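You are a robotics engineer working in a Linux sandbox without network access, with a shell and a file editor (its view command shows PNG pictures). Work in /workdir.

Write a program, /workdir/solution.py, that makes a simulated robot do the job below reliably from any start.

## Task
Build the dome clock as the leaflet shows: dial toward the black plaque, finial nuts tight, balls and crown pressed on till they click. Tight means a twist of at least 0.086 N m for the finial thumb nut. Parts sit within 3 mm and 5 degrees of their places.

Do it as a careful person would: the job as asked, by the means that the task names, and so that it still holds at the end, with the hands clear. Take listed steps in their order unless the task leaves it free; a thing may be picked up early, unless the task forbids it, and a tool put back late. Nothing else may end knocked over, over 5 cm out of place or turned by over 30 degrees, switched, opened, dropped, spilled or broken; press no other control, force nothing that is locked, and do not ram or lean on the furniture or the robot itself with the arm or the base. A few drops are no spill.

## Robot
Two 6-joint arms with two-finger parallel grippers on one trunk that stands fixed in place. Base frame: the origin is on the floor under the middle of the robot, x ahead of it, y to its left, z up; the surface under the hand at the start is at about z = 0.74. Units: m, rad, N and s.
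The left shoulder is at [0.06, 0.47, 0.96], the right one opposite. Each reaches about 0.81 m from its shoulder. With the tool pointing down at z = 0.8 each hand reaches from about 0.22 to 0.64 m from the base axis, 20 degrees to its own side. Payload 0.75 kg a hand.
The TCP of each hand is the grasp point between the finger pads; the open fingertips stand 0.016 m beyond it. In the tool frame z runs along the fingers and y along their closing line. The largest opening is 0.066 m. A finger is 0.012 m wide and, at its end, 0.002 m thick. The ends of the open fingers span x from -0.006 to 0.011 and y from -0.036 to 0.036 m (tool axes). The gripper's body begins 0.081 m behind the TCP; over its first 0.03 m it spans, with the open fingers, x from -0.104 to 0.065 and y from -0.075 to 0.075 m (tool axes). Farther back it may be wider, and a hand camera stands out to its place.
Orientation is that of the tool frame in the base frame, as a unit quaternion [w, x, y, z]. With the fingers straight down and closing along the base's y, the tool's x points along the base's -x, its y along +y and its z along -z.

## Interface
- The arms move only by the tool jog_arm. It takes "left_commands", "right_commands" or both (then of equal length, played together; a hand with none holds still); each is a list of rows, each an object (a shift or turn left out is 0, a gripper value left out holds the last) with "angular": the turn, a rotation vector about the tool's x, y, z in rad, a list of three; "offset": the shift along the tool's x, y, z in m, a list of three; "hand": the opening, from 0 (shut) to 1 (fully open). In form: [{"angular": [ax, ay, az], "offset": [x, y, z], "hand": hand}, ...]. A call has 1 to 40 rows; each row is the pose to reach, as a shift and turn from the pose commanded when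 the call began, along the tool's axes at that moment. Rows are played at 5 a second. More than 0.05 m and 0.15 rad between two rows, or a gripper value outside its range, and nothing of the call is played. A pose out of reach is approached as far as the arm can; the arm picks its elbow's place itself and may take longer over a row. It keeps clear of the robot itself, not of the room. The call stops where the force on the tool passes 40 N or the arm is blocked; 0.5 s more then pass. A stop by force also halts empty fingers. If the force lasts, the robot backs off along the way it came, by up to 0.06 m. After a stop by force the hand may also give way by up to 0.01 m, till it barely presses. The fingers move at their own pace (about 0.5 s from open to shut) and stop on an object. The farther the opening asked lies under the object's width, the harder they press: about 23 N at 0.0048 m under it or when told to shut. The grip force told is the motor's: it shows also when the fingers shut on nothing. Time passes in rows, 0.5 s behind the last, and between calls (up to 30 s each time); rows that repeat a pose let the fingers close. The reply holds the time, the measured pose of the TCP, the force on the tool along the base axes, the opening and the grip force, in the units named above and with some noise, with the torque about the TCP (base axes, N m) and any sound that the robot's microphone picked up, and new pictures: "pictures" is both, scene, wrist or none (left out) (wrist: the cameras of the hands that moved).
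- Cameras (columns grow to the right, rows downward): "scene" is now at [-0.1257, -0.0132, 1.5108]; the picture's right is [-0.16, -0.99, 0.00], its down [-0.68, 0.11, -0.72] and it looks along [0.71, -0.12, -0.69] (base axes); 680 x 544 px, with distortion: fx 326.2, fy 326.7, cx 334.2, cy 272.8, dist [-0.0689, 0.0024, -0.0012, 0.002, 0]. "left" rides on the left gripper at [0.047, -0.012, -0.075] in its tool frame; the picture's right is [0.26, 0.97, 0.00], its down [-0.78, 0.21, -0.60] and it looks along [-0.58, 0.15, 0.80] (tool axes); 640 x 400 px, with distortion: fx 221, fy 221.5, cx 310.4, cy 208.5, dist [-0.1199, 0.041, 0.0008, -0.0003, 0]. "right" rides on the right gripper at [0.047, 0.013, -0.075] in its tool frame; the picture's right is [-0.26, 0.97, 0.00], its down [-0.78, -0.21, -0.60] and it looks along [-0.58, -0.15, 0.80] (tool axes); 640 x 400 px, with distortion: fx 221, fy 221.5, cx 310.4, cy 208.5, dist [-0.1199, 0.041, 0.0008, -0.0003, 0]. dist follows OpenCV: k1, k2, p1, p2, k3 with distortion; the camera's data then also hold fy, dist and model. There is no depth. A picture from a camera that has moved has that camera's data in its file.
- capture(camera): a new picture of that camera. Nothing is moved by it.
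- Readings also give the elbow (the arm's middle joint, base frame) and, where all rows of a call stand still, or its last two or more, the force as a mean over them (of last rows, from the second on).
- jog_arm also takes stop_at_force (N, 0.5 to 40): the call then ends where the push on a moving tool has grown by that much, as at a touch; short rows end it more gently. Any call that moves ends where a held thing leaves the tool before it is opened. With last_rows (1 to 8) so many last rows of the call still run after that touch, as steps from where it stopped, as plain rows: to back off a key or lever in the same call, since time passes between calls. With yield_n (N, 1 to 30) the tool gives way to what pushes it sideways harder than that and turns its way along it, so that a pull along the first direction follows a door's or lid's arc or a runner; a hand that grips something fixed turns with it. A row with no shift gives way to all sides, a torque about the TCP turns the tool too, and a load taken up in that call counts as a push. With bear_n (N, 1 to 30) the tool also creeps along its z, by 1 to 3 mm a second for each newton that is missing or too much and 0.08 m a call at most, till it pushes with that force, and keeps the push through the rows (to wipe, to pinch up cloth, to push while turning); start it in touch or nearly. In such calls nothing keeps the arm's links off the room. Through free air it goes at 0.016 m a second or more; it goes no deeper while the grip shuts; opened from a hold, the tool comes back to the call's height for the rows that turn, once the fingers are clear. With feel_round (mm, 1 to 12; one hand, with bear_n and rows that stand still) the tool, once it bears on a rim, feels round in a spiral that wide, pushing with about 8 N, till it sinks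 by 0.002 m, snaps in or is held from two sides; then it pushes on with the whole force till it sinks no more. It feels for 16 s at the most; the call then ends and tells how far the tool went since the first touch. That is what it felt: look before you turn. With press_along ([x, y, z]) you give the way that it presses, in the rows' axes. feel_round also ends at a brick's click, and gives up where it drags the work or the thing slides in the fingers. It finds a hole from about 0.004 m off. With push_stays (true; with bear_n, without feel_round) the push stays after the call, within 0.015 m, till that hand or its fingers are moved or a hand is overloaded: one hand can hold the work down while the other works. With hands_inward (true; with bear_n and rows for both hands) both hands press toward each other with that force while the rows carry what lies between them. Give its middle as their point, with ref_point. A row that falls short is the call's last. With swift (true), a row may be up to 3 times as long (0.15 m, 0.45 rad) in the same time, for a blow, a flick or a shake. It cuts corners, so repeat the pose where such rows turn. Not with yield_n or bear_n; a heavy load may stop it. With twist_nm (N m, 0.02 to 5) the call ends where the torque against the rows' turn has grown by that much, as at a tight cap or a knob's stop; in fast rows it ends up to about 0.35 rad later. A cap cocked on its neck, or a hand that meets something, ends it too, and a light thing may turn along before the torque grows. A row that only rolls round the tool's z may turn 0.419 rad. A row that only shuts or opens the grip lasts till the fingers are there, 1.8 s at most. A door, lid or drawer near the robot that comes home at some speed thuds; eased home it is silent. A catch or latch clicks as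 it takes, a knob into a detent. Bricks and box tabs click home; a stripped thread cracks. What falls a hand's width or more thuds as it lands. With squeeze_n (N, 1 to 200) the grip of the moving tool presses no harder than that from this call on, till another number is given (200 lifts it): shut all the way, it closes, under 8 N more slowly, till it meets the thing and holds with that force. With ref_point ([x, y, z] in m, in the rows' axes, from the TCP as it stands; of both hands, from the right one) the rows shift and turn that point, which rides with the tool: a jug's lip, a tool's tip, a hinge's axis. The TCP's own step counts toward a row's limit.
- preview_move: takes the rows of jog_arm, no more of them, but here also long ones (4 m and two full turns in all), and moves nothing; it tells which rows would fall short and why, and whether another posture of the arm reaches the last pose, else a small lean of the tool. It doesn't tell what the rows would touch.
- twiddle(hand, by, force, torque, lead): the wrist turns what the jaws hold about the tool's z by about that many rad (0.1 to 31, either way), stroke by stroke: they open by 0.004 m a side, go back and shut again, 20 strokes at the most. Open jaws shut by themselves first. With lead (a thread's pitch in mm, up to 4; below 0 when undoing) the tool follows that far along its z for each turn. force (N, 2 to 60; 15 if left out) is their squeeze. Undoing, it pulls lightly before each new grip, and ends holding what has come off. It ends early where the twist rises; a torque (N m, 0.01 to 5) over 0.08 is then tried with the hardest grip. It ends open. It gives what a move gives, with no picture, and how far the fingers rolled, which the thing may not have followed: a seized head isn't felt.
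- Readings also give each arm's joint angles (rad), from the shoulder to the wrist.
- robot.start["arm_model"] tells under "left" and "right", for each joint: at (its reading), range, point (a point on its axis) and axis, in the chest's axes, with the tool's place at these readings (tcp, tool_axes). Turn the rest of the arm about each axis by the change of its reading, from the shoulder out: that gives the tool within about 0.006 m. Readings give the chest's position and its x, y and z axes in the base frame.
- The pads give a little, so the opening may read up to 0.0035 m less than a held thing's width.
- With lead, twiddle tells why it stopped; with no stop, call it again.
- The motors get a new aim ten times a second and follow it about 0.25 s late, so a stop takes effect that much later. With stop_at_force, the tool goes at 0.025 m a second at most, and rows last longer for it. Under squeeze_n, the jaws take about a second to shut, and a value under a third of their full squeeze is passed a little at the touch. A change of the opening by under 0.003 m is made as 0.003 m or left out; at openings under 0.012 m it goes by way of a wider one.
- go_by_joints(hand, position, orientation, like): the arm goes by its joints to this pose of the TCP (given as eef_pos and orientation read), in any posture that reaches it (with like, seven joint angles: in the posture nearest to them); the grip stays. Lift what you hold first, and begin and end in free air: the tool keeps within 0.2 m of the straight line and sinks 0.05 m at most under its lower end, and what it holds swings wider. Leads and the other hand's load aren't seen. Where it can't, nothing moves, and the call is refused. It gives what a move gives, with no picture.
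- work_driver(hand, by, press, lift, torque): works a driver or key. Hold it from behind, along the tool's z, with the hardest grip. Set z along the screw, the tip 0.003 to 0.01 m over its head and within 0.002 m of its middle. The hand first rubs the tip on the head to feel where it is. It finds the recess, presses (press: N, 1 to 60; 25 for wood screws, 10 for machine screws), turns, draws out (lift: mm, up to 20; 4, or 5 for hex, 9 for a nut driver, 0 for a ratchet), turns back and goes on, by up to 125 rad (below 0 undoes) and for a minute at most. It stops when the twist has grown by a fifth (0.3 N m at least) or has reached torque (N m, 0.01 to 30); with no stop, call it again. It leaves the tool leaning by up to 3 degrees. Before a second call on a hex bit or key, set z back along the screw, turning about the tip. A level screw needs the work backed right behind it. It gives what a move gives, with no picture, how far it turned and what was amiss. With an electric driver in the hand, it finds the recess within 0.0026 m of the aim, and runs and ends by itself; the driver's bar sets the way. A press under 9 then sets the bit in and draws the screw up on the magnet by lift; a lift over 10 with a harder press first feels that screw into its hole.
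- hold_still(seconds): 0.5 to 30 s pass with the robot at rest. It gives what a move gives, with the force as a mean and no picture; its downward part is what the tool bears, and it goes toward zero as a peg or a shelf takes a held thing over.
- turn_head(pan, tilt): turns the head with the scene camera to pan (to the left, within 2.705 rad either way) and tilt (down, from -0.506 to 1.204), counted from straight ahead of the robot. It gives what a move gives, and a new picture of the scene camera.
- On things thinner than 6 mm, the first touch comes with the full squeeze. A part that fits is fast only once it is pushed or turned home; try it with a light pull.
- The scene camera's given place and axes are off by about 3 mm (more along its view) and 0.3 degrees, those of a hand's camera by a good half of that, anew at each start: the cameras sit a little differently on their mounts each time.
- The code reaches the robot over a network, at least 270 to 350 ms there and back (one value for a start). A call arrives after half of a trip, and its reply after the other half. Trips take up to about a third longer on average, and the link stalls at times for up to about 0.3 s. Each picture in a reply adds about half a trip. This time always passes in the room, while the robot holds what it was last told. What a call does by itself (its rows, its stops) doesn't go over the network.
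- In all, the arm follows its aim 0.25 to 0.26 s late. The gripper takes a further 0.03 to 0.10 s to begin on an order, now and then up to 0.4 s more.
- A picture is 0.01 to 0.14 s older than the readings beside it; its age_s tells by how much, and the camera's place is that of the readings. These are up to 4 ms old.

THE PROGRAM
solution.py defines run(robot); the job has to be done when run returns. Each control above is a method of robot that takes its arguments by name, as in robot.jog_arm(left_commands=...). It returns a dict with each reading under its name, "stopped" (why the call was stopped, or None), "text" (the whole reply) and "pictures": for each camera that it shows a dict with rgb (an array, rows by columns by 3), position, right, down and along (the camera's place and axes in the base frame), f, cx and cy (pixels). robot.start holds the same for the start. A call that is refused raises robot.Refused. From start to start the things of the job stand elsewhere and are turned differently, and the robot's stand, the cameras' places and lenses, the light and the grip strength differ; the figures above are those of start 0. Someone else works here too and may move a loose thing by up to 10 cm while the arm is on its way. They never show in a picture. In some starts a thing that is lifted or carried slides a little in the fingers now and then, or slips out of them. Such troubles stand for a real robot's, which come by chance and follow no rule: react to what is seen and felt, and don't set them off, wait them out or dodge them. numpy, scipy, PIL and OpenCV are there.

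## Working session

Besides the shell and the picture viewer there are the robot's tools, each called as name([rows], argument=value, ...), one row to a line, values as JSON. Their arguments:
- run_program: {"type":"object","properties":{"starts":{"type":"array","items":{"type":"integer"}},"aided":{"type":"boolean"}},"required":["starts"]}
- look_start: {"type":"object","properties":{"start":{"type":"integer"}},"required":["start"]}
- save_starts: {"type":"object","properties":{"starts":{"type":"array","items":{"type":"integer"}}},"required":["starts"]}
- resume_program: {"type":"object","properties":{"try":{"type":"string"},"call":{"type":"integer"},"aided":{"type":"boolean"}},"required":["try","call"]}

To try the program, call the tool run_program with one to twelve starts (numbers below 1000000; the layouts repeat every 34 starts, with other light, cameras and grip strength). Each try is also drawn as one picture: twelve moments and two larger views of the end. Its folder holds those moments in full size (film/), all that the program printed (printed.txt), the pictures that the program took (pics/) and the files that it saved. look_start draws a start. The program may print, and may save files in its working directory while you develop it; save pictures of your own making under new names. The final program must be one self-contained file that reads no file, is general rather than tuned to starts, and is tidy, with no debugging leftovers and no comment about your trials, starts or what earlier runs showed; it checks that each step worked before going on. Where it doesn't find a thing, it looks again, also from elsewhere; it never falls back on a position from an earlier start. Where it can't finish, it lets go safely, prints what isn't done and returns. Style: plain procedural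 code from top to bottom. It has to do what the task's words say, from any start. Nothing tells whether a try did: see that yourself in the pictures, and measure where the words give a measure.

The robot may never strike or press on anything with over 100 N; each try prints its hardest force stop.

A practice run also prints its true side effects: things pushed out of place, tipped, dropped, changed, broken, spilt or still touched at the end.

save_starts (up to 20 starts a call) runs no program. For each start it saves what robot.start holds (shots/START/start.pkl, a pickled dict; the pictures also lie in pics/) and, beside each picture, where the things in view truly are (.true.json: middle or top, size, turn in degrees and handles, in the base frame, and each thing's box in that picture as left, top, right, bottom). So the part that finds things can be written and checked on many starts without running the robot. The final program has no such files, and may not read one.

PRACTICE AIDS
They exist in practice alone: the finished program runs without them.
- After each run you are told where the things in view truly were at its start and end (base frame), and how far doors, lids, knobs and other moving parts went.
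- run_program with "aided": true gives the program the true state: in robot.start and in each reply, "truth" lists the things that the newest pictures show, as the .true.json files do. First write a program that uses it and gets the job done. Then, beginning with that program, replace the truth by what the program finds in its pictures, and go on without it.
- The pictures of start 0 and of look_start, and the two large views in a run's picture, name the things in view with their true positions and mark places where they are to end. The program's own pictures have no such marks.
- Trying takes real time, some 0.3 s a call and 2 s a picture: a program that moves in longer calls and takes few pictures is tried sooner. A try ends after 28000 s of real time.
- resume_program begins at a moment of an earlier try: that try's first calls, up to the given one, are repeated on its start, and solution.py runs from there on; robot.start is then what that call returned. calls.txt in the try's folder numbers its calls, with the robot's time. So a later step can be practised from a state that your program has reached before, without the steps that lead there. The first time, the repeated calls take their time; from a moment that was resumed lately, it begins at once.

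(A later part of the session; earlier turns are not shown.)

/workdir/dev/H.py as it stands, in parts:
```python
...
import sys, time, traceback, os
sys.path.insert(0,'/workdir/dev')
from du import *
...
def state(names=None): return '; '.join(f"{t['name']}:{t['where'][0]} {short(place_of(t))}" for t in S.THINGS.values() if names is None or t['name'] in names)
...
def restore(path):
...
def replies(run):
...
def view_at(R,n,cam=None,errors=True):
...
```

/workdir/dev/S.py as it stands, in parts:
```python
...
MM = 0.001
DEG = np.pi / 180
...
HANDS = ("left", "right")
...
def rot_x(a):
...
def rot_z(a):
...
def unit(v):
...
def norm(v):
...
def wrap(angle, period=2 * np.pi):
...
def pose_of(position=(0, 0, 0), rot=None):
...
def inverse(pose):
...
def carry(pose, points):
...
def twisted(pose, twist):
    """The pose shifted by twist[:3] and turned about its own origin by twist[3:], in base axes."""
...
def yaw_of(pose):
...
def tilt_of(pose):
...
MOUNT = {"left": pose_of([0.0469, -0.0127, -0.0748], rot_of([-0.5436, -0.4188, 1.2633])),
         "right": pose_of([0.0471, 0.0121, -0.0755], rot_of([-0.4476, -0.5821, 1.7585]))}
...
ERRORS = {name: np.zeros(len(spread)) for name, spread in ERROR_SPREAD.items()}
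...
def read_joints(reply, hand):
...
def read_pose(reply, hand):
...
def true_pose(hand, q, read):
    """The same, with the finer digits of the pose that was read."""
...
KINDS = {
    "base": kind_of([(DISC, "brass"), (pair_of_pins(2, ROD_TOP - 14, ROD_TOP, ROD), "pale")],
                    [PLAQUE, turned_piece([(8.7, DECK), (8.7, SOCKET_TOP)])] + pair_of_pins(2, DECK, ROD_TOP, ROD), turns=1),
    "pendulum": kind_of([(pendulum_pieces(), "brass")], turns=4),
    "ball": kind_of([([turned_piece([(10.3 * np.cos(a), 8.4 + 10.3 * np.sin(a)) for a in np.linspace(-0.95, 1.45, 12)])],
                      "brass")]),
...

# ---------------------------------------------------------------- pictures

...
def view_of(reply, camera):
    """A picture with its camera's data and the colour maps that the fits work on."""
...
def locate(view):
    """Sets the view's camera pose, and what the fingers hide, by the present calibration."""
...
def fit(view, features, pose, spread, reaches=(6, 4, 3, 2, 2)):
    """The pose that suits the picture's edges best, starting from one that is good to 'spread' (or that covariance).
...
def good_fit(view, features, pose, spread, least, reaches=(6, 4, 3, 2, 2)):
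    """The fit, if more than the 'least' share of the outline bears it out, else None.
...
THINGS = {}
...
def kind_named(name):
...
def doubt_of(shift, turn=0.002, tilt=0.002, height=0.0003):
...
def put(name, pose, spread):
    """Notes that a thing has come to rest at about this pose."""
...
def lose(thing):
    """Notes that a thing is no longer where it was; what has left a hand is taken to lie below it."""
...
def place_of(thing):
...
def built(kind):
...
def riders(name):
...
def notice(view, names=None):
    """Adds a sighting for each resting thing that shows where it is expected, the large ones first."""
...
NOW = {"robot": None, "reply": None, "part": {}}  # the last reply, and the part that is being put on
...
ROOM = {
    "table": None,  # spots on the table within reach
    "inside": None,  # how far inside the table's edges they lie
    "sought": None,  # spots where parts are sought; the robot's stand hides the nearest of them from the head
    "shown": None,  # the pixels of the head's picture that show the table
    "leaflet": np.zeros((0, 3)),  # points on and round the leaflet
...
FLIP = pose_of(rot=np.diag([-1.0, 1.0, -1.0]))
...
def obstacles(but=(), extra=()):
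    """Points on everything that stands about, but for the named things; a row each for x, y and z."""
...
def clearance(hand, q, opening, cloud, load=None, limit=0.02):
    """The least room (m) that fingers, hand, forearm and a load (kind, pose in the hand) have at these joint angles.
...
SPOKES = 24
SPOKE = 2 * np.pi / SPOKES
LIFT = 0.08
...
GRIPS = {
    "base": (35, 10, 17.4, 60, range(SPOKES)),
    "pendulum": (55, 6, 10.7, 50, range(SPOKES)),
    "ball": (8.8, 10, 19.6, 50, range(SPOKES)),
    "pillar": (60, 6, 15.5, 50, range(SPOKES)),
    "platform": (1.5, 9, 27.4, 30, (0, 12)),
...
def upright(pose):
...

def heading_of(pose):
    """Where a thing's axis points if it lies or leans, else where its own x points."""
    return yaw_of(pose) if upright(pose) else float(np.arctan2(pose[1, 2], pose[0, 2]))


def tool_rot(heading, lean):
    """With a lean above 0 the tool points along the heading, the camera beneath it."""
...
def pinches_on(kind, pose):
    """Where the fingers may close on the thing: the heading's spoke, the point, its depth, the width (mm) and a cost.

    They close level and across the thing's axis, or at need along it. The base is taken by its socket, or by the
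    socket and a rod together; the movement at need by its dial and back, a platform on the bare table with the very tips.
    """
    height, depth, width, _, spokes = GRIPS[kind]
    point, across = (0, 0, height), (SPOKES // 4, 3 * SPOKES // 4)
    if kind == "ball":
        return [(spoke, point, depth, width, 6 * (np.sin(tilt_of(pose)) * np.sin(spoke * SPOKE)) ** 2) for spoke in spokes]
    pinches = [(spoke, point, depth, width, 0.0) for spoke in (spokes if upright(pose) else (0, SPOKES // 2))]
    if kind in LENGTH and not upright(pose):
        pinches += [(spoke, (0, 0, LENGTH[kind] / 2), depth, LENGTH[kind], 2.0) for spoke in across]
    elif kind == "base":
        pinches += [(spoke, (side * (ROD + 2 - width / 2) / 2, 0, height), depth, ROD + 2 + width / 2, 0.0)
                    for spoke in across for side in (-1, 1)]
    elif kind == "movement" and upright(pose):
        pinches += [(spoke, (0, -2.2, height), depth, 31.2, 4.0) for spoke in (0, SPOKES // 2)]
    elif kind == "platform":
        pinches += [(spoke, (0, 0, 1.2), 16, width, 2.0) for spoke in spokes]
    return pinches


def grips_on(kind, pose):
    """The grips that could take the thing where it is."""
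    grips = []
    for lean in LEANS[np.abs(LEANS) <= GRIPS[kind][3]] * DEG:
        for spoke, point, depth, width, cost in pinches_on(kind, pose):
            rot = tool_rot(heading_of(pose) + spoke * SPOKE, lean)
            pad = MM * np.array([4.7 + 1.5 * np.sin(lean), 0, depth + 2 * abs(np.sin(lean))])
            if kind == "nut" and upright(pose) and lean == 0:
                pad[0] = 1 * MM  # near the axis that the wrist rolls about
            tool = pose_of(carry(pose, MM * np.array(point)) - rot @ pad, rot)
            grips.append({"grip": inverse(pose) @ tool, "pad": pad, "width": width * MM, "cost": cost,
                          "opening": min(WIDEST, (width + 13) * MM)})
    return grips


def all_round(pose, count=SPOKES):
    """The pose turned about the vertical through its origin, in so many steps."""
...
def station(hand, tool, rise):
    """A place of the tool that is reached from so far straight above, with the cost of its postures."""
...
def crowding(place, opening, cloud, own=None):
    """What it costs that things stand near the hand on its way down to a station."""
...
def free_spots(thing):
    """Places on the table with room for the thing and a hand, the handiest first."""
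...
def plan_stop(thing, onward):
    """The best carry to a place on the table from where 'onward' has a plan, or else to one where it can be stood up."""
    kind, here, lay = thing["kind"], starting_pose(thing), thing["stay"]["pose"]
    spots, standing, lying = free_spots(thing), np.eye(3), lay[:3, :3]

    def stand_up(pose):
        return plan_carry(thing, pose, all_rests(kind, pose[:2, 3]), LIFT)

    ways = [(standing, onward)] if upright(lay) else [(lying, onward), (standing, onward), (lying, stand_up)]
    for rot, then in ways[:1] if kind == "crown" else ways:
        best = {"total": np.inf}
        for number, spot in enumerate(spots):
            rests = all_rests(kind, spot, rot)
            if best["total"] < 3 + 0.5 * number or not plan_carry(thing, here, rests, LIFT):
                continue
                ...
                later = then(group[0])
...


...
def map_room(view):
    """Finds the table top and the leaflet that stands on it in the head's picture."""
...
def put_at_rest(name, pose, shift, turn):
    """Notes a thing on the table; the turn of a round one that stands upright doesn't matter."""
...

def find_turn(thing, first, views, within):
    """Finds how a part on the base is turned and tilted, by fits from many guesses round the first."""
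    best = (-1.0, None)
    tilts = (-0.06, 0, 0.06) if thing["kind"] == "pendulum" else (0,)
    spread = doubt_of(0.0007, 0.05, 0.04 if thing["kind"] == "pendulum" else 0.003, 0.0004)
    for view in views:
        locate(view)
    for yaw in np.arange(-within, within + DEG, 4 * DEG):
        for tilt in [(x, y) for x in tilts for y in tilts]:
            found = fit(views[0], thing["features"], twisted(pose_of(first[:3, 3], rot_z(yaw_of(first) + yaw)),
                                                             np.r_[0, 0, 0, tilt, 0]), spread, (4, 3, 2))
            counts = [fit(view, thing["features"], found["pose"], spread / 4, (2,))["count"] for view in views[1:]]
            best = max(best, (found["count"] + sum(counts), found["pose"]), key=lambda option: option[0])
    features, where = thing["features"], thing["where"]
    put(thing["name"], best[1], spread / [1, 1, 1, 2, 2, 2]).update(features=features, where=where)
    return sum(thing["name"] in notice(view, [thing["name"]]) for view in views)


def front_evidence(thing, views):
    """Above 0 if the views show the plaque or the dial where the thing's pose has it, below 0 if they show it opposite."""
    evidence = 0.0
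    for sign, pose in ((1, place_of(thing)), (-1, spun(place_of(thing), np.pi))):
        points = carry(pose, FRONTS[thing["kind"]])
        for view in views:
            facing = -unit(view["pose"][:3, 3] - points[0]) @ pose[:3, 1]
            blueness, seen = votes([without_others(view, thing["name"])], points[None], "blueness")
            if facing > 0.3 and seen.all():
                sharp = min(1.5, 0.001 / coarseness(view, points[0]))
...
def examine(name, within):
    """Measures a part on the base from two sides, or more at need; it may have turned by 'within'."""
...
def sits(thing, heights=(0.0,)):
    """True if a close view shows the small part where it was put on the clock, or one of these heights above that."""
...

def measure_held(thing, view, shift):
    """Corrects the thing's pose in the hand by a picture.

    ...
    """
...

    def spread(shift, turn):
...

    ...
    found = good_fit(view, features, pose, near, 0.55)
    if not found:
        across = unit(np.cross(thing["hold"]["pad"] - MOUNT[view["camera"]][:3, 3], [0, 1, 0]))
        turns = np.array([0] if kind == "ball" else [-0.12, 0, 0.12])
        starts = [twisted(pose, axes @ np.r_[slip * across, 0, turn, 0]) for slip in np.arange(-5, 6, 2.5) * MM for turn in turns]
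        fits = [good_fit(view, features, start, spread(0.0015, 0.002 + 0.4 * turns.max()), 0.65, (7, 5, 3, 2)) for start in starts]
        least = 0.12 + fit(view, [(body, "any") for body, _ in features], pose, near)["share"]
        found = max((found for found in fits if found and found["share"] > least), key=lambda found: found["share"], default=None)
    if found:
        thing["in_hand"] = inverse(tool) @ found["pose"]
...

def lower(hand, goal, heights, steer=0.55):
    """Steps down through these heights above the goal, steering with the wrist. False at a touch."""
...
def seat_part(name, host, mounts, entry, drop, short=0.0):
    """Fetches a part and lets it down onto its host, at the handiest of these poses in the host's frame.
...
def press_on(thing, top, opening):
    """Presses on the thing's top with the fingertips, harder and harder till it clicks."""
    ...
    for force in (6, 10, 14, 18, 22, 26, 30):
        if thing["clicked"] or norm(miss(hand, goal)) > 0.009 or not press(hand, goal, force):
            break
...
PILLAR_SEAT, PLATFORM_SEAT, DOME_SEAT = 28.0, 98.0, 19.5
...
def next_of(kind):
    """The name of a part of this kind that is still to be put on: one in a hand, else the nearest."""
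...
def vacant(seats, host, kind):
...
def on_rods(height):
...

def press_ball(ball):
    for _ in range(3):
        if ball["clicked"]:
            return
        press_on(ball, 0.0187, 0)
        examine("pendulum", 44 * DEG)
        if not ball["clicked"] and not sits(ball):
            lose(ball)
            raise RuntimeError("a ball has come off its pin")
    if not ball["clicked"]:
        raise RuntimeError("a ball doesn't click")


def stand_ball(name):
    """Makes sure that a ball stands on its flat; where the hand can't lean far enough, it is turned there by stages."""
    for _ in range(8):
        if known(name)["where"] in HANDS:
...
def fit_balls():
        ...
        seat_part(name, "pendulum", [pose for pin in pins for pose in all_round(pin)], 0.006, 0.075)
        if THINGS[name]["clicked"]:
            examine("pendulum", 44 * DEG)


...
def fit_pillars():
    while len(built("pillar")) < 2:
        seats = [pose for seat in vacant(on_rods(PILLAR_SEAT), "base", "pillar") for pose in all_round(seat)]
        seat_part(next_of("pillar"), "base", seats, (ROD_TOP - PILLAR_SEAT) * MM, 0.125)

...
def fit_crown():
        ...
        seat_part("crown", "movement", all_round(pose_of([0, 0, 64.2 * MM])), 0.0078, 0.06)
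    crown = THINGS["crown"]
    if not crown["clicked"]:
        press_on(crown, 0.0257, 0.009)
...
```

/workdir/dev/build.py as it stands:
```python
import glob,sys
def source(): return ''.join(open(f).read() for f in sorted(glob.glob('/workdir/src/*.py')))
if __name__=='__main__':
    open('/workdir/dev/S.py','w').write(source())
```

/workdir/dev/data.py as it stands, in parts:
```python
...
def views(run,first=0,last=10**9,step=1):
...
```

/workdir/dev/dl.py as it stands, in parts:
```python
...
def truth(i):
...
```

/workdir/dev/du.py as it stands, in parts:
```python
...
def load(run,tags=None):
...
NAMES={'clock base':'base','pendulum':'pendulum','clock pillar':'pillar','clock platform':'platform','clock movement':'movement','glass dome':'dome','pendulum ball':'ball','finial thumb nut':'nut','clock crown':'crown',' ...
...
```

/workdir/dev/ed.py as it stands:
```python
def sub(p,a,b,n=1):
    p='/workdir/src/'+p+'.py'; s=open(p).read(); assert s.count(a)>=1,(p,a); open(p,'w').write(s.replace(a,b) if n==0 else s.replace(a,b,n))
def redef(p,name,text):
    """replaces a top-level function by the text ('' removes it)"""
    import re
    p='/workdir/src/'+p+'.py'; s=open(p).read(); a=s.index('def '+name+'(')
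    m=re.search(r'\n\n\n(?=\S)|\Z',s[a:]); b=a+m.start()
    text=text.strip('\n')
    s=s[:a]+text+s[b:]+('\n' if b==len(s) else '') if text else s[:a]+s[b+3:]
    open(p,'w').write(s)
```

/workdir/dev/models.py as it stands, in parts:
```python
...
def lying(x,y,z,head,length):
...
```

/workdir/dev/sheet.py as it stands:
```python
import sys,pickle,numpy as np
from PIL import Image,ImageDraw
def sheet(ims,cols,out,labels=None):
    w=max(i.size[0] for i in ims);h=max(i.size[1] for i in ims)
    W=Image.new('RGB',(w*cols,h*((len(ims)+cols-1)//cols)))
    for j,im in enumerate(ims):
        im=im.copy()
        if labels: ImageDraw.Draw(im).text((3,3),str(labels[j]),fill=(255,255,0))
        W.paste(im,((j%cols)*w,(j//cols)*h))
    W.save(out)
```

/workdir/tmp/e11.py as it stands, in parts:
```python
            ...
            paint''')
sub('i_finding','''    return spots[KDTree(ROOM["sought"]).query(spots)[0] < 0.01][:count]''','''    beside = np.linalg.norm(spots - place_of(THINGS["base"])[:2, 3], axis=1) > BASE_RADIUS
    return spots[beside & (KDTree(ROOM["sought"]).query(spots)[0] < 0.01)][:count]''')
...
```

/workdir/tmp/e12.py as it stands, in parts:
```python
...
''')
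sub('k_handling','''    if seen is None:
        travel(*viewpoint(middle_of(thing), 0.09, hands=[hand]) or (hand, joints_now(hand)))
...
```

```bash
cd /workdir; cat > tmp/p1.py <<'EOF'
import sys; sys.path.insert(0,'/workdir/dev')
from H import *
import S
run,name=sys.argv[1],sys.argv[2]
R=replies(run); restore(glob.glob(f'/workdir/runs/{run}*/ck_fail.pkl')[0]); S.NOW['reply']=R[max(R)]
print(state())
for r in reversed(list(R.values())):
    T=[t for t in r.get('truth',[]) if NAMES.get(t['name'])==kind_named(name)]
    if T: print([(t['centre'],t['yaw'],t['tilt']) for t in T]); break
t=THINGS[name]; here=place_of(t); cloud=obstacles([name]); own=carry(here,KINDS[t['kind']]['skin']).T
print('heading',heading_of(here)/DEG, 'leaflet',ROOM['leaflet'].min(0),ROOM['leaflet'].max(0))
for h in HANDS:
    for g in grips_on(t['kind'],here):
        p=station(h,here@g['grip'],LIFT)
        if p['cost']<np.inf:
            c=crowding(p,g['opening'],cloud,own)
            print(h,'lean %.0f'%(tilt_of(p['tool']@FLIP)/DEG),np.round(p['tool'][:3,2],2),'cost %.1f crowd %.1f'%(p['cost'],c),[round(clearance(h,q,g['opening'],cloud)*1e3,1) for q in p['path']],[round(clearance(h,q,g['opening'],own)*1e3,1) for q in p['path']][:2])
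EOF
python tmp/p1.py 039_start345 pendulum; python tmp/p1.py 039_start346 "pillar 1"
```

```text
base:l [379.8 -10.7 740.5]y-76.1t0.1; board:l [500.5 214.4 740.2]y-90.1t0.1; block:l [ 408.9 -341.3  740.2]y89.6t0.0; platform:l [558.2 263.8 759.6]y90.1t0.1; pillar 1:l [500.4 243.1 747.7]y-0.0t0.0; pillar 2:l [500.4 299.2 747.8]y0.0t0.0; movement:l [ 674.  -174.   739.7]y150.9t0.0; dome:l [ 573.1 -318.5  739.5]y-0.0t0.0; ball 1:l [360.1 137.9 739.9]y-0.0t0.0; ball 2:l [674.9 215.8 740.1]y-0.0t0.0; ball 3:l [479.4  55.5 740. ]y0.0t0.0; ball 4:l [525.2 172.8 748.1]y-0.0t0.0; nut 1:l [ 313.3 -152.3  747.9]y59.2t90.0; nut 2:l [ 333.  -284.2  747.9]y-136.3t90.0; crown:l [ 369.9 -216.4  748.5]y-60.9t90.0; pendulum:l [653.4 149.2 741.9]y43.7t35.0
[([0.666, 0.163, 0.768], -47.0, 35)]
heading 43.76655890044367 leaflet [ 0.73 -0.18  0.74] [0.85 0.23 1.02]
base:l [321.7   6.3 740.6]y-122.2t0.2; board:l [441.2 214.  740.3]y-96.2t0.1; block:l [ 357.8 -291.7  740.2]y179.8t0.1; platform:l [504.1 257.1 760. ]y83.9t0.1; pillar 2:b [347.8  47.9 768.5]y-32.2t0.2; movement:l [ 410.8 -160.8  740.2]y-179.6t0.1; pendulum:b [321.5   6.3 769.5]y56.8t1.1; dome:l [ 501.2 -295.5  739.6]y0.0t0.0; ball 1:b [316.7  31.  787.4]y-18.2t1.1; ball 2:b [346.3  11.6 787. ]y86.8t1.1; ball 3:b [297.4   1.4 788. ]y11.8t1.1; nut 1:l [276.8 175.7 747.9]y-61.0t90.0; nut 2:l [ 261.5 -143.4  747.7]y54.3t90.0; crown:l [ 323.7 -151.1  748.3]y176.0t90.0; ball 4:b [327.  -18.  787.7]y26.8t1.1; pillar 1:l [495.1  47.3 747.9]y-28.3t90.0
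[([0.465, 0.066, 0.748], 60.0, 90), ([0.349, 0.049, 0.803], -136.0, 0)]
heading 150.01791342113242 leaflet [ 0.67 -0.13  0.74] [0.87 0.3  1.02]
left lean 30 [ 0.43 -0.25 -0.87] cost 0.4 crowd inf [-13.2, -13.6, -7.2, 8.0, 20.0] [np.float64(-2.7), 5.0]
left lean 15 [ 0.22 -0.13 -0.97] cost 0.2 crowd inf [-6.0, -3.1, 5.0, 19.4, 20.0] [np.float64(-3.2), 4.6]
left lean 0 [-0. -0. -1.] cost 0.3 crowd inf [np.float64(-2.9), 6.9, 20.0, 20.0, 20.0] [np.float64(-2.9), 4.5]
left lean 0 [-0. -0. -1.] cost 0.2 crowd inf [np.float64(-2.9), 6.9, 20.0, 20.0, 20.0] [np.float64(-2.9), 5.0]
left lean 15 [ 0.22 -0.13 -0.97] cost 0.1 crowd inf [np.float64(-3.2), 6.4, 15.5, 20.0, 20.0] [np.float64(-3.2), 5.3]
left lean 30 [ 0.43 -0.25 -0.87] cost 0.3 crowd inf [-12.8, -11.3, -5.6, 8.5, 20.0] [np.float64(-2.7), 5.9]
left lean 50 [ 0.66 -0.38 -0.64] cost 0.6 crowd inf [-13.6, -13.6, -8.9, 1.0, 16.4] [np.float64(-1.1), 6.5]
```

```bash
cd /workdir; python dev/lg.py 039_start340 790 1290 s | cut -c1-170 | grep -v "^[0-9]* > let_down" | head -90
```

```text
801 < let_down False miss [ 0.7 0.3 -12. ] short -0.1 q3 1.29
816 < let_down False miss [ 0. 0.5 -11.8] short -0.1 q3 1.29
823 < let_down False miss [ -0.6 1.1 -96.4] short -0.1 q3 1.16
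831 < let_down False miss [ 2.8 1. -96.4] short -0.1 q3 1.17
846 < let_down False miss [ 0.6 0.8 -11.4] short -0.1 q3 1.27
861 < let_down False miss [ -1.2 1.4 -11.3] short -0.1 q3 1.26
876 < let_down False miss [ -1.9 0.5 -11.1] short -0.1 q3 1.26
884 < let_down False miss [ 0.4 1.2 -95.7] short -0.1 q3 1.13
899 < let_down False miss [ 0.2 0.4 -11.2] short -0.1 q3 1.24
914 < let_down False miss [ -2.2 2.1 -10.8] short -0.1 q3 1.26
929 < let_down False miss [ -2.2 -0.7 -10.3] short -0.1 q3 1.23
937 < let_down False miss [ 0.4 1.3 -94.8] short -0.1 q3 1.07
945 < let_down False miss [ -1.1 0.2 -94.9] short -0.1 q3 1.10
960 < let_down False miss [ 0.3 2.8 -9.5] short -0.1 q3 1.23
963 !! 963 At the pillars: the pillar doesn't go on.
963 > stand_back
965 > take_stock
967 > settle_base 1.0472
971 < find_rods base:l [373.9 2.4 740.6]y-79.9t0.2
971 > search [1]
971 > seat_part pillar 2 base [24] 0.0850 0.1250
988 < let_down False miss [ -0.1 0.5 -10.1] short -0.1 q3 1.21
1003 < let_down False miss [-0.1 0.4 -9.7] short -0.1 q3 1.19
1026 < let_down False miss [ 1.7 -0.3 -11.1] short -0.1 q3 1.16
1033 < let_down False miss [ 2.6 4.4 -95.9] short -0.1 q3 1.05
1048 < let_down False miss [ -1. 2.2 -11.1] short -0.1 q3 1.20
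1063 < let_down False miss [ -1.1 0.7 -10.8] short -0.1 q3 1.19
1082 < let_down False miss [ -0.7 -1.5 -10.8] short -0.0 q3 1.17
1097 < let_down False miss [-0.6 1.4 -9.6] short -0.1 q3 1.17
1112 < let_down False miss [ 0.4 1.2 -9.7] short -0.1 q3 1.16
1127 < let_down False miss [-1.2 0.3 -9.9] short -0.1 q3 1.15
1142 < let_down False miss [-1.3 -1. -9.3] short -0.1 q3 1.16
1157 < let_down False miss [ 0.1 0.2 -8.9] short -0.0 q3 1.12
1167 < let_down False miss [ -0.2 1. -94. ] short -0.0 q3 1.08
1182 < let_down False miss [ 0.9 1.8 -7.9] short -0.0 q3 1.24
1185 > set_down pillar 2 <l c0.3 lean28>
1197 < refit True [477. 415.8 740. ]y0.0t0.0
1197 !! 1197 At the pillars: the pillar doesn't go on.
1197 > stand_back
1199 > take_stock
1201 > settle_base 1.0472
1210 < find_rods base:l [373.6 2.4 741. ]y-80.7t0.2
1210 > search [1]
1210 > seat_part pillar 2 base [24] 0.0850 0.1250
1213 > take pillar 2 <l c0.6 lean30 lean30>
1215 < refit True [477.2 416.6 739.9]y0.0t0.0
1218 < refit True [477.2 416.7 739.9]y0.0t0.0
1243 < let_down True miss [ 0.6 -1.4 0.7] short 0.0 q3 1.29
1246 CHECKPOINT 5 1246 | base:
1246 ## the platform
1246 > settle_base 0.2618
1256 < find_rods base:l [373.5 2.3 741. ]y-80.7t0.2
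1256 > seat_part platform base [2] 0.0150 0.0700
1259 > take platform <l c0.8 lean15 lean15>
1285 < let_down False miss [ -1.3 1.9 -15.2] short 0.0 q3 1.16
```

```bash
cd /workdir; python dev/lg.py 039_start340 760 820 | cut -c1-220 | head -80; python dev/v.py 039_start340 772,780,785,803,818,832 45 tcp25 420
```

```text
 760 j2 L [369. 49.2 910. ] F[0.8, -1.0, 1.3] w15.1
 761 j4 L [369.2 48.9 897.7] F[-0.3, -0.8, 1.6] w15.1
 762 j4 L [368.9 48.9 883.2] F[-1.1, 0.1, 2.5] w15.1
 763 j4 L [368.6 50. 866.5] F[-1.1, -0.7, 0.8] w15.1
 764 j4 L [369.1 49.1 851.3] F[-2.0, 0.8, 2.1] w15.1
 765 j4 L [368.7 49.3 835.3] F[-2.2, 2.5, 5.4] w15.1 < lower False miss [ 0.1 -0.6 -1.2]
 766 j3 L [368.7 49.3 835.1] F[-3.2, 3.6, 8.0] w15.1 < let_down True miss [-0.2 -0.4 -1. ] short 0.1 q3 1.55
> leave <l c0.2 lean15 lean15>
 767 j2 L [367.9 50.7 828.6] F[-0.6, -0.7, 1.1] w25.2
 768 j4 L [366.9 50.5 838.5] F[-0.7, 0.2, -2.3] w25.2
 769 j6 L [368.8 51.3 906.5] F[-0.4, 0.2, -1.9] w25.2
> seat_part pillar 2 base [24] 0.0850 0.1250
> preview <l c0.6 lean30 lean30>
 770 j2 L [369.7 51. 908.9] F[-1.6, 1.4, -2.2] w66.1
 771 go_by_0 L [378.2 -46.9 923.9] F[-2.5, 5.5, -0.4] w66.1
 772 j1 L [378.7 -47.5 924.2] F[-1.8, 4.2, 0.4] w66.1 pic < notice base movement block dome crown nut1 nut2
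> take pillar 2 <l c0.6 lean30 lean30>
 773 go_by_0 L [451.9 316.5 896.3] F[4.5, 0.0, -1.6] w66.1
 774 j1 L [451.4 316.1 896.7] F[4.8, -0.8, -1.2] w66.1 pic < notice board base platform movement block pillar2 nut1 < refit True [451.6 316.3 747.8]y0.0t0.1
 775 j2 L [451.4 316. 896.9] F[4.3, -0.4, -0.2] w29.0
 776 j4 L [450.7 316.4 852.2] F[0.3, -1.0, 0.9] w29.0
 777 j1 L [450.5 316.5 851.4] F[0.3, 1.2, 1.8] w29.0 pic < notice board base platform movement pillar2 < refit True [451.7 316.3 747.8]y0.0t0.0
 778 j2 L [451.2 316.2 834.3] F[1.1, 0.6, 1.3] w29.0
 779 j3 L [451.1 315.4 827.4] F[1.0, -0.1, 1.8] w29.0
 780 j2 L [451.1 314.7 820.9] F[1.0, 0.8, 1.0] w29.0
 781 j2 L [451.1 314.5 815.9] F[1.5, 0.7, 1.5] w29.0 < lower True miss [-0.1 0.8 0.7]
 782 j2 L [450.9 314.5 815.7] F[0.2, 1.4, 2.5] w15.7
 783 j4 L [449.9 314.7 825.3] F[0.4, -0.2, -2.7] w15.7
 784 j6 L [450. 314.2 893.1] F[0.3, 0.3, -2.7] w15.1
 785 j1 L [450.2 314.1 893.6] F[0.2, 0.1, -2.3] w15.1 pic < measure_held True [38. -0.6 58.4]y63.4t150.0
> bring pillar 2 <l c0.6 lean30 lean30> [381.7 -45.1 769. ]y69.3t0.0
 786 go_by_0 L [382.3 -47.9 962.5] F[-2.5, 5.1, -0.4] w15.1
 787 j1 L [382.5 -48. 962.8] F[-3.1, 4.8, -1.3] w15.1 pic < notice base movement block dome crown nut1 nut2 < measure_held True [38.9 -0.5 58.4]y63.4t149.7
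 788 j2 L [382.5 -48.5 945.4] F[0.2, -1.2, 1.8] w15.1
 789 j1 L [382.5 -48.3 944.9] F[0.1, -0.7, 1.1] w15.1 pic < notice base movement block dome crown nut1 nut2 < measure_held True [38.9 -0.6 58.7]y63.3t150.0
> let_down left [384.7 -47.9 839.3]y129.1t150.0 0.0850 -0.0001
 790 j3 L [384.7 -47.4 937.2] F[-0.5, 0.3, 0.2] w15.1
 791 j2 L [385.7 -48.2 934.9] F[-0.5, 0.7, 2.7] w15.1
 792 j2 L [385.2 -47.3 929. ] F[-0.3, -1.7, 1.7] w15.1 < lower True miss [ -0.5 -0.9 -89.7]
 793 j2 L [385.6 -47.6 923.1] F[0.6, -1.8, 1.4] w15.1
 794 j2 L [385.5 -47.5 920.5] F[0.4, -1.5, 1.6] w15.1
 795 j2 L [385. -47.4 914. ] F[0.1, -1.4, 1.5] w15.1
 796 j4 L [385. -47.8 901.8] F[0.3, -0.4, 0.7] w15.1
 797 j4 L [385. -48.2 888. ] F[-0.5, 1.0, 1.0] w15.1
 798 j4 L [385. -48. 874.1] F[-2.6, 1.6, 3.2] w15.1
 799 j4 L [384.6 -47.5 858.8] F[-0.9, 1.4, 3.4] w15.1
 800 j4 L [385.1 -50.2 851.5] F[-4.1, 4.0, 9.3] w15.1 < lower False miss [ -0.3 3.1 -12.2]
 801 j3 L [384.6 -48.2 851.3] F[-2.5, 4.1, 10.2] w15.1 < let_down False miss [ 0.7 0.3 -12. ] short -0.1 q3 1.29
 802 j12 L [384.4 -47.1 958.7] F[-0.1, 0.2, -2.9] w15.1
 803 j2 L [385.5 -48.4 953.6] F[0.4, -0.2, 1.9] w15.1
 804 j1 L [385.5 -48.4 953.3] F[0.4, -1.1, 1.1] w15.1 pic < notice base movement block dome crown nut1 nut2 < measure_held True [38.5 -0.3 58.8]y63.3t150.3
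> let_down left [384.5 -48.2 839.2]y129.3t150.3 0.0850 -0.0001
 805 j4 L [386.4 -47.6 937.4] F[0.7, -2.2, 1.6] w15.1
 806 j2 L [386.3 -48.1 934.9] F[-1.1, 0.7, 3.1] w15.1
 807 j2 L [384.7 -47.2 927.7] F[0.3, -1.3, 0.7] w15.1 < lower True miss [ 0.4 -0.6 -88.5]
 808 j2 L [385. -47.9 923.2] F[0.2, -0.9, 1.1] w15.1
 809 j2 L [385.3 -48.2 919.2] F[-0.7, -0.4, 1.3] w15.1
 810 j2 L [385.1 -48.2 914.7] F[0.3, -0.7, 2.1] w15.1
 811 j4 L [385.4 -48.1 902. ] F[0.8, -1.3, 0.9] w15.1
 812 j4 L [385.4 -47.8 886.6] F[0.7, -0.9, 0.6] w15.1
 813 j4 L [385.1 -47.4 871.7] F[-0.1, -1.1, 1.5] w15.1
 814 j4 L [385. -47.3 855.7] F[-0.8, -0.2, 2.0] w15.1
 815 j4 L [385.6 -50.2 851.2] F[-4.3, 5.0, 11.0] w15.1 < lower False miss [ -1.2 3.4 -12. ]
 816 j3 L [385.1 -48.1 851. ] F[-3.1, 4.7, 11.0] w15.1 < let_down False miss [ 0. 0.5 -11.8] short -0.1 q3 1.29
 817 j12 L [384. -48. 955.5] F[0.4, 0.1, -2.9] w15.1
 818 j2 L [383.4 -48.3 953.4] F[-1.2, 2.1, -0.6] w15.1
 819 j1 L [383.4 -48.5 953.3] F[-2.0, 2.1, -0.3] w15.1 pic < notice base movement block dome crown nut1 nut2 < measure_held True [38.5 0.1 59.1]y63.3t150.4
> let_down left [384.7 -48.4 839.4]y131.4t150.4 0.0850 -0.0001
 820 j4 L [384.8 -48.8 937.6] F[-0.5, 1.3, 0.8] w15.1
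```

View /workdir/tmp/v.png

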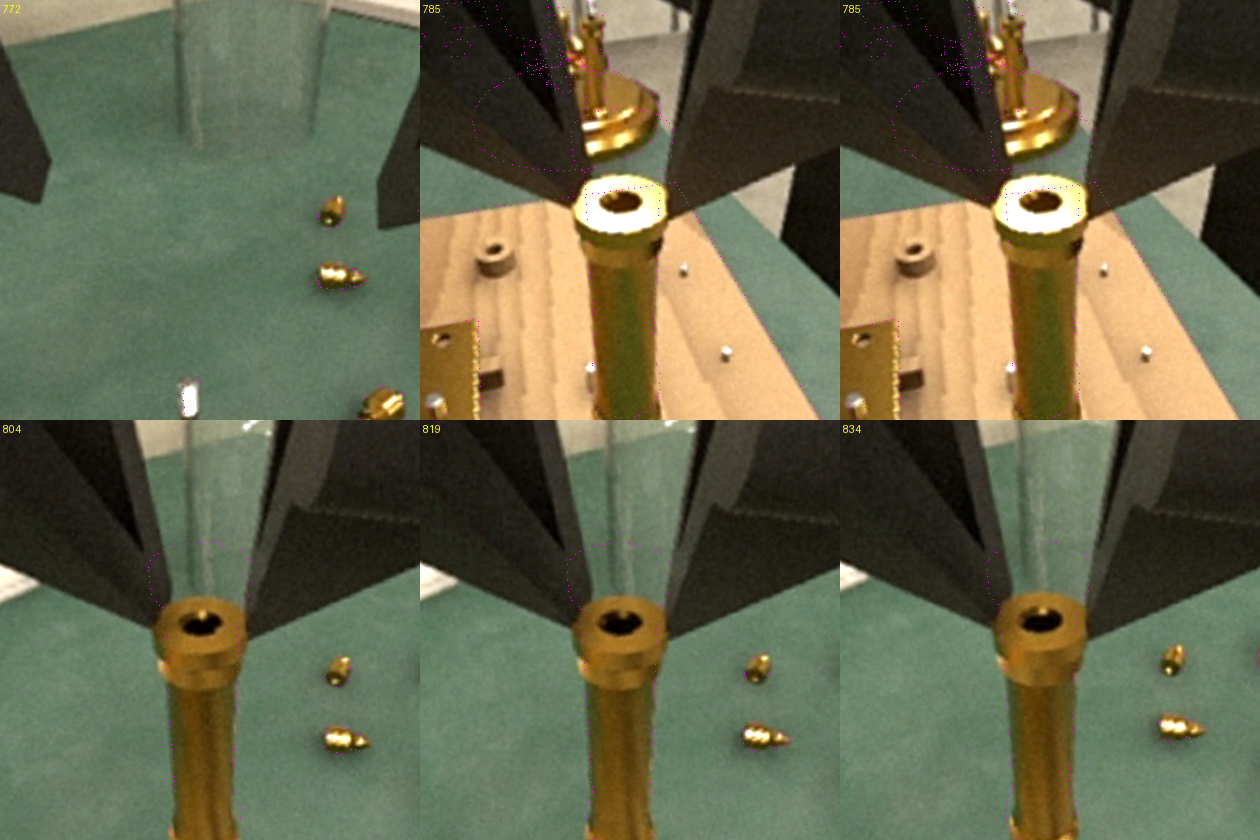

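```bash
cd /workdir; cat > tmp/p2.py <<'EOF'
# truth of held things relative to belief, over all aided runs
import sys; sys.path.insert(0,'/workdir/dev')
from H import *
import S
for run in sys.argv[1:]:
    R=replies(run); last={}
    for n,r in R.items():
        if not r.get('things') or not r.get('truth'): continue
        for name,(k,w,p) in r['things'].items():
            if w in HANDS and w in r['pictures']:
                T=[t for t in r['truth'] if NAMES.get(t['name'])==k]
                if not T: continue
                mid=carry(p,KINDS[k]['solid']['middle'])
                t=min(T,key=lambda t:norm(np.array(t['centre'])-mid)); d=(np.array(t['centre'])-mid)*1e3
                if norm(d)>40: continue
                if abs(d[2])>3.5 and abs(d[2]-last.get(name,0))>2: 
                    for c,e in r['errors'].items(): S.ERRORS[c]=e.copy()
                    tool=true_pose(w,read_joints(r,w),read_pose(r,w))
                    print(run,n,name,np.round(d,1),'tool',np.round(tool[:3,:3].T@d,1),'tilt',t['tilt'],round(tilt_of(p)/DEG))
                last[name]=d[2]
EOF
python tmp/p2.py $(ls runs | grep -E "^03[789]")
```

```text
037_start287 141 pendulum [ 1.4  0.8 -3.8] tool [1.  1.6 3.6] tilt 0 0
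037_start287 1156 crown [ 0.4  1.4 -3.8] tool [-1.7  1.1  3.5] tilt 1 0
037_start290 132 pendulum [-1.8 -3.7 -5.6] tool [-2.2 -2.   6.2] tilt 1 0
038_start331 1329 dome [-2.   3.8 -5.8] tool [1.4 3.2 6.3] tilt 2 2
039_start340 107 pendulum [-0.7  1.5 -4.1] tool [2.7 0.4 3.5] tilt 1 0
039_start340 785 pillar 2 [ -2.1  -0.  -14.2] tool [ 6.1 -1.7 12.8] tilt 1 0
039_start340 974 pillar 2 [  0.3  -0.3 -10. ] tool [ 4.1 -0.1  9.1] tilt 1 0
039_start340 1277 platform [-0.6  0.8 -4.8] tool [ 2.  -0.4  4.5] tilt 0 0
039_start366 417 ball 2 [-2.  -7.9 -4.2] tool [-8.4  3.2  2. ] tilt 1 0
039_start373 1542 crown [-3.9 -0.7 -4.4] tool [3.4 4.  2.7] tilt 1 0
```

```bash
cd /workdir; cp dev/S.py tmp/S_039.py; cat > tmp/e14.py <<'EOF'
import sys; sys.path.insert(0,'/workdir/dev')
from ed import *
sub('k_handling','''    if not found:
        across = unit(np.cross(thing["hold"]["pad"] - MOUNT[view["camera"]][:3, 3], [0, 1, 0]))
        turns = np.array([0] if kind == "ball" else [-0.12, 0, 0.12])
        starts = [twisted(pose, axes @ np.r_[slip * across, 0, turn, 0]) for slip in np.arange(-5, 6, 2.5) * MM for turn in turns]
        fits = [good_fit(view, features, start, spread(0.0015, 0.002 + 0.4 * turns.max()), 0.65, (7, 5, 3, 2)) for start in starts]
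        least = 0.12 + fit(view, [(body, "any") for body, _ in features], pose, near)["share"]
        found = max((found for found in fits if found and found["share"] > least), key=lambda found: found["share"], default=None)
''','''    if not found or found["share"] < 0.8:
        across = unit(np.cross(thing["hold"]["pad"] - MOUNT[view["camera"]][:3, 3], [0, 1, 0]))
        turns = np.array([0] if kind == "ball" else [-0.12, 0, 0.12])
        starts = [twisted(pose, axes @ np.r_[slip * across, 0, turn, 0]) for slip in np.arange(-5, 6, 2.5) * MM for turn in turns]
        if kind == "pillar":
            starts += [pose @ pose_of([0, 0, slip * MM]) for slip in np.arange(-14, 15, 2)]
        fits = [good_fit(view, features, start, spread(0.0015, 0.002 + 0.4 * turns.max()), 0.65, (7, 5, 3, 2)) for start in starts]
        least = 0.12 + max(fit(view, [(body, "any") for body, _ in features], pose, near)["share"], found["share"] if found else 0)
        found = max((other for other in fits if other and other["share"] > least), key=lambda other: other["share"], default=found)
''')
EOF
python tmp/e14.py; cat > tmp/p3.py <<'EOF'
import sys,copy; sys.path.insert(0,'/workdir/dev')
from H import *
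import S
src=open('/workdir/tmp/S_039.py').read(); a=src.index('def measure_held'); b=src.index('def lower(')
ns=dict(S.__dict__); exec(src[a:b],ns); old=ns['measure_held']
tot={}
for run in sys.argv[1:]:
    R=replies(run); cnt={}
    for n,r in R.items():
        if not r.get('things'): continue
        for name,(k,w,p) in r['things'].items():
            if w in HANDS and w in r['pictures']:
                cnt[name]=cnt.get(name,0)+1
                if cnt[name]>6: continue
                v=view_at(R,n,w)
                def mk(): return dict(kind=k,in_hand=inverse(v['tool'])@p,hold={'pad':MM*np.array([4.7,0,GRIPS[k][1]])})
                t0,t1=mk(),mk(); o0=old(t0,v,.0008); o1=S.measure_held(t1,v,.0008)
                c=tot.setdefault(k,[0,0,0]); c[0]+=1; c[1]+=o0; c[2]+=o1
                m=[carry(v['tool']@t['in_hand'],KINDS[k]['solid']['middle']) for t in (t0,t1)]
                if norm(m[0]-m[1])>.0012:
                    T=[t for t in r.get('truth',[]) if NAMES.get(t['name'])==k]
                    t=min(T,key=lambda t:norm(np.array(t['centre'])-m[0]),default=None)
                    print(run,n,name,o0,o1,np.round((m[1]-m[0])*1e3,1),t and [np.round((np.array(t['centre'])-x)*1e3,1) for x in m],flush=True)
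print(tot)
EOF
cd dev; python -c "import du,H"; cd ..; (python tmp/p3.py $(ls runs | grep -E "^038") > tmp/o1.txt 2>&1 &); timeout 550 python tmp/p3.py $(ls runs | grep -E "^039"); sleep 10; cat tmp/o1.txt
```

```text
039_start340 107 pendulum True True [ 0.3 -0.4 -2.3] [array([-0.3,  0.7, -3.3]), array([-0.6,  1. , -1. ])]
039_start340 785 pillar 2 True True [  0.3   0.9 -12.1] [array([ -2.3,  -0.6, -14.2]), array([-2.6, -1.5, -2.1])]
039_start340 789 pillar 2 True True [ 0.4 -0.4 -8.2] [array([  1.4,  -2. , -14.3]), array([ 1. , -1.6, -6.1])]
039_start340 826 pillar 2 True True [-1.9  1.5 -0.8] [array([  1.2,  -1.4, -12.6]), array([  3.1,  -2.9, -11.9])]
039_start340 1783 movement True True [1.9 1.  0.1] [array([1.7, 1.2, 1.5]), array([-0.2,  0.2,  1.4])]
039_start340 1786 movement True True [-2.2  0.   0.1] [array([-2.6,  1.1,  0.7]), array([-0.4,  1.1,  0.6])]
039_start340 1790 movement True True [-2.5 -0.6 -0.6] [array([-2.5, -0. ,  0.4]), array([0. , 0.6, 1. ])]
039_start343 628 nut 2 True True [-1.   0.8 -1.8] [array([-0.1, -1.5,  0.9]), array([ 0.9, -2.3,  2.8])]
039_start348 597 pillar 2 False True [ 0.1 -0.4  3.2] [array([-0.5, -1.6,  1.2]), array([-0.6, -1.2, -1.9])]
{'movement': [45, 45, 45], 'pendulum': [48, 42, 42], 'ball': [192, 188, 188], 'nut': [89, 88, 88], 'pillar': [62, 61, 62], 'platform': [30, 30, 30], 'crown': [39, 39, 39], 'dome': [36, 36, 36]}
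038_start327 168 pendulum True True [ 0.2  0.1 -1.5] [array([-1.8, -3.4, -1.4]), array([-1.9, -3.6,  0.1])]
038_start327 348 ball 1 True True [ 0.5 -0.2  1.4] [array([-1.8, -3.4,  0.6]), array([-2.3, -3.2, -0.7])]
038_start332 610 pillar 1 True True [ 0.3 -0.1  1.6] [array([ 2.7, -5. ,  1.1]), array([ 2.5, -4.9, -0.5])]
038_start333 1097 crown True True [ 0.4 -0.1 -1.5] [array([-2.1,  3.1, -0.4]), array([-2.5,  3.1,  1.1])]
{'nut': [93, 92, 92], 'pendulum': [44, 43, 43], 'ball': [196, 195, 195], 'pillar': [67, 67, 67], 'platform': [39, 39, 39], 'movement': [51, 51, 51], 'crown': [42, 42, 42], 'dome': [37, 36, 36]}
```

```bash
cd /workdir; cat > tmp/e15.py <<'EOF'
import sys; sys.path.insert(0,'/workdir/dev')
from ed import *
redef('i_finding','find_turn','''
def find_turn(thing, first, views, within):
    """Finds how a part on the base is turned and tilted, by fits from many guesses round the first."""
    rocks = thing["kind"] == "pendulum"
    spread = doubt_of(0.0007, 0.05, 0.04 if rocks else 0.003, 0.0004)

    def best_at(yaws):
        options = []
        for yaw, *tilt in product(yaws, *[(-0.06, 0, 0.06) if rocks else (0,)] * 2):
            guess = twisted(pose_of(first[:3, 3], rot_z(yaw)), np.r_[0, 0, 0, tilt, 0])
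            found = fit(views[0], thing["features"], guess, spread, (4, 3, 2))
            counts = [fit(view, thing["features"], found["pose"], spread / 4, (2,))["count"] for view in views[1:]]
            options.append((found["count"] + sum(counts), found["pose"]))
        return max(options, key=lambda option: option[0])

    for view in views:
        locate(view)
    count, pose = best_at(yaw_of(first) + np.arange(-within, within + DEG, 4 * DEG))
    if rocks and len(views) > 1 and 0 < len(riders(thing["name"])) < 4:
        # Its arms are all alike, so only the balls show whether it has spun farther.
        farther = best_at(sorted(yaw_of(pose) + np.array([-0.5, 0.5, 1]) * np.pi, key=lambda yaw: abs(wrap(yaw - yaw_of(first)))))
        if farther[0] > 1.15 * count:
            pose = farther[1]
    features, where = thing["features"], thing["where"]
    put(thing["name"], pose, spread / [1, 1, 1, 2, 2, 2]).update(features=features, where=where)
    return sum(thing["name"] in notice(view, [thing["name"]]) for view in views)
''')
redef('l_steps','press_ball','''
def press_ball(ball):
    """Presses a ball till it clicks. The pendulum may spin under the fingers, so at need the other balls are pressed too."""
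    NOW["part"] = ball
    for target in [ball, ball] + built("ball"):
        if ball["clicked"]:
            return
        press_on(target, 0.0187, 0)
        examine("pendulum", 44 * DEG)
        if not ball["clicked"] and not sits(target):
            ball["clicked"] = target is not ball
            lose(target)
            raise RuntimeError("a ball has come off its pin")
    if not ball["clicked"]:
        raise RuntimeError("a ball doesn't click")
''')
sub('k_handling','''if thing["clicked"] or norm(miss''','''if NOW["part"]["clicked"] or norm(miss''')
sub('l_steps','''        if THINGS[name]["clicked"]:
            examine("pendulum", 44 * DEG)
''','''        examine("pendulum", 44 * DEG)
''')
sub('l_steps','''    crown = THINGS["crown"]
''','''    crown = NOW["part"] = THINGS["crown"]
''')
sub('l_steps','''        seats = [pose for seat in vacant(on_rods(PILLAR_SEAT), "base", "pillar") for pose in all_round(seat)]
        seat_part(next_of("pillar"), "base", seats''','''        name = next_of("pillar")
        pose = place_of(THINGS[name])
        if THINGS[name]["where"] == "loose" and not upright(pose) and pose[:2, 2] @ pose[:2, 3] > 0:
            put_at_rest(name, pose @ pose_of([0, 0, 70 * MM], rot_x(np.pi)), 0.002, 0.05)  # either end may be its top
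        seats = [pose for seat in vacant(on_rods(PILLAR_SEAT), "base", "pillar") for pose in all_round(seat)]
        seat_part(name, "base", seats''')
sub('h_grips','''    if kind == "ball":
        return [(spoke, point, depth, width, 6 * (np.sin(tilt_of(pose)) * np.sin(spoke * SPOKE)) ** 2) for spoke in spokes]
    pinches = [(spoke, point, depth, width, 0.0) for spoke in (spokes if upright(pose) else (0, SPOKES // 2))]
''','''    if kind == "ball":
        return [(spoke, point, depth, width, 6 * (np.sin(tilt_of(pose)) * np.sin(spoke * SPOKE)) ** 2) for spoke in spokes]
    if kind in ("pillar", "pendulum") and lying(pose):
        depth = 10
    pinches = [(spoke, point, depth, width, 0.0) for spoke in ((0, SPOKES // 2) if lying(pose) else spokes)]
''')
sub('h_grips','''def heading_of(pose):''','''def lying(pose):
    return tilt_of(pose) > 1


def heading_of(pose):''')
sub('h_grips','''            rot = tool_rot(heading_of(pose) + spoke * SPOKE, lean)
''','''            rot = tool_rot(heading_of(pose) + spoke * SPOKE, lean)
            if kind == "pendulum" and not upright(pose) and not lying(pose):
                rot = pose[:3, :3] @ tool_rot(spoke * SPOKE, lean)  # it has tipped onto its arms, and the grips with it
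''')
sub('h_grips','''    spots, standing, lying = free_spots(thing), np.eye(3), lay[:3, :3]''','''    spots, standing, as_is = free_spots(thing), np.eye(3), lay[:3, :3]''')
sub('h_grips','''[(lying, onward), (standing, onward), (lying, stand_up)]''','''[(as_is, onward), (standing, onward), (as_is, stand_up)]''')
EOF
python tmp/e15.py; cd dev; python -c "import du,H"; cd ..; python tmp/p1.py 039_start345 pendulum | tail -n +3 | cut -c1-200; python tmp/p1.py 039_start346 "pillar 1" | tail -n +3 | cut -c1-200; grep -n "def seed" -A22 dev/du.py
```

```text
heading 43.76655890044367 leaflet [ 0.73 -0.18  0.74] [0.85 0.23 1.02]
left lean 50 [ 0.36 -0.68 -0.64] cost 0.8 crowd inf [-1.7, -4.6, -4.6, -2.1, -1.7] [6.2, -0.5]
left lean 42 [ 0.42 -0.52 -0.75] cost 0.6 crowd inf [-3.4, -6.6, -6.6, -3.6, -3.4] [6.2, 0.1]
left lean 33 [ 0.43 -0.34 -0.84] cost 0.7 crowd inf [-8.8, -8.4, -8.4, -7.4, -8.8] [6.2, 0.9]
heading 150.01791342113242 leaflet [ 0.67 -0.13  0.74] [0.87 0.3  1.02]
left lean 30 [ 0.43 -0.25 -0.87] cost 0.4 crowd inf [-13.6, -12.7, -7.1, 12.0, 20.0] [5.6, 5.7]
left lean 15 [ 0.22 -0.13 -0.97] cost 0.2 crowd inf [-6.0, -2.1, 5.0, 20.0, 20.0] [5.4, 4.5]
left lean 0 [-0. -0. -1.] cost 0.3 crowd 1.4 [2.8, 9.0, 20.0, 20.0, 20.0] [5.2, 4.5]
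left lean 0 [-0. -0. -1.] cost 0.2 crowd 1.5 [2.5, 8.7, 20.0, 20.0, 20.0] [5.9, 4.9]
left lean 15 [ 0.22 -0.13 -0.97] cost 0.1 crowd 1.5 [2.6, 7.8, 17.1, 20.0, 20.0] [6.0, 4.8]
left lean 30 [ 0.43 -0.25 -0.87] cost 0.3 crowd inf [-13.3, -10.0, -5.6, 12.0, 20.0] [6.0, 5.7]
left lean 50 [ 0.66 -0.38 -0.64] cost 0.6 crowd inf [-13.6, -13.1, -7.2, 5.0, 20.0] [5.9, 6.5]
65:def seed(T,noise=0,spread=None,rng=np.random.default_rng(0)):
66-    THINGS.clear(); STAYS.clear(); n={}
67-    for k,p in truth_poses(T):
68-        n[k]=n.get(k,-1)+1; name=k+(' %d'%(n[k]+1) if k in('ball','nut','pillar') else '')
69-        put(name,twisted(p,np.r_[rng.normal(size=2)*noise,0,0,0,rng.normal()*noise*5]),np.array([.01,.01,.0003,.002,.002,.1]) if spread is None else spread)
70-def compare(T):
71-    P=truth_poses(T); out=[]
72-    for t in THINGS.values():
73-        c=[p for k,p in P if k==t['kind']]
74-        if not c: continue
75-        p=place_of(t); mid=KINDS[t['kind']]['features'][0][0]['middle']*(t['kind'] in('nut','crown','ball')); q=min(c,key=lambda q:gap(p,q)); n=KINDS[t['kind']]['turns']
76-        ang=wrap(yaw_of(p)-yaw_of(q),2*np.pi/n)/DEG if n else np.arccos(np.clip(p[:3,2]@q[:3,2],-1,1))/DEG
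77-        out.append((t['name'],(carry(p,mid)-carry(q,mid))*1e3,ang,len(t['stay']['sightings'])))
78-    return out
79-def pcompare(T): print('; '.join(f"{n} {d[0]:.1f},{d[1]:.1f},{d[2]:.1f} {a:.1f}° n{k}" for n,d,a,k in compare(T)))
```

```bash
cd /workdir; cat > tmp/p4.py <<'EOF'
import sys; sys.path.insert(0,'/workdir/dev')
from du import *
import S
for i in range(0,34,2):
    st=pickle.load(open(f'/workdir/shots/{i}/start.pkl','rb'))
    T=[t for t in truth(i) if 'leaf' in t['name']]
    ROOM['leaflet']=np.zeros((0,3)); map_room(view_of(st,'scene')); Lf=ROOM['leaflet']
    print(i,[{k:v for k,v in t.items() if k not in('name','box')} for t in T][:1], len(Lf) and (Lf.min(0).round(3),Lf.max(0).round(3)))
EOF
python tmp/p4.py | cut -c1-260
```

```text
0 [] (array([ 0.75, -0.08,  0.74]), array([0.86, 0.06, 1.02]))
2 [] (array([ 0.75, -0.11,  0.74]), array([0.89, 0.12, 1.02]))
4 [] (array([ 0.64, -0.06,  0.74]), array([0.75, 0.19, 1.02]))
6 [] (array([0.7 , 0.  , 0.74]), array([0.88, 0.2 , 1.02]))
8 [] (array([0.63, 0.06, 0.74]), array([0.74, 0.27, 1.02]))
10 [] (array([0.67, 0.07, 0.74]), array([0.8 , 0.44, 1.02]))
12 [] (array([ 0.63, -0.04,  0.74]), array([0.74, 0.4 , 1.02]))
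14 [] (array([ 0.64, -0.06,  0.74]), array([0.77, 0.23, 1.02]))
16 [] (array([ 0.64, -0.16,  0.74]), array([0.76, 0.07, 1.02]))
18 [] (array([ 0.63, -0.03,  0.74]), array([0.89, 0.19, 1.02]))
20 [] (array([0.66, 0.14, 0.74]), array([0.76, 0.45, 1.02]))
22 [] (array([ 0.69, -0.09,  0.74]), array([0.79, 0.13, 1.02]))
24 [] (array([0.76, 0.02, 0.74]), array([0.86, 0.21, 1.02]))
26 [] (array([0.71, 0.09, 0.74]), array([0.87, 0.44, 1.02]))
28 [] (array([ 0.71, -0.21,  0.74]), array([0.85, 0.09, 1.02]))
30 [] (array([0.74, 0.07, 0.74]), array([0.89, 0.31, 1.02]))
32 [] (array([0.64, 0.03, 0.74]), array([0.8 , 0.32, 1.02]))
```

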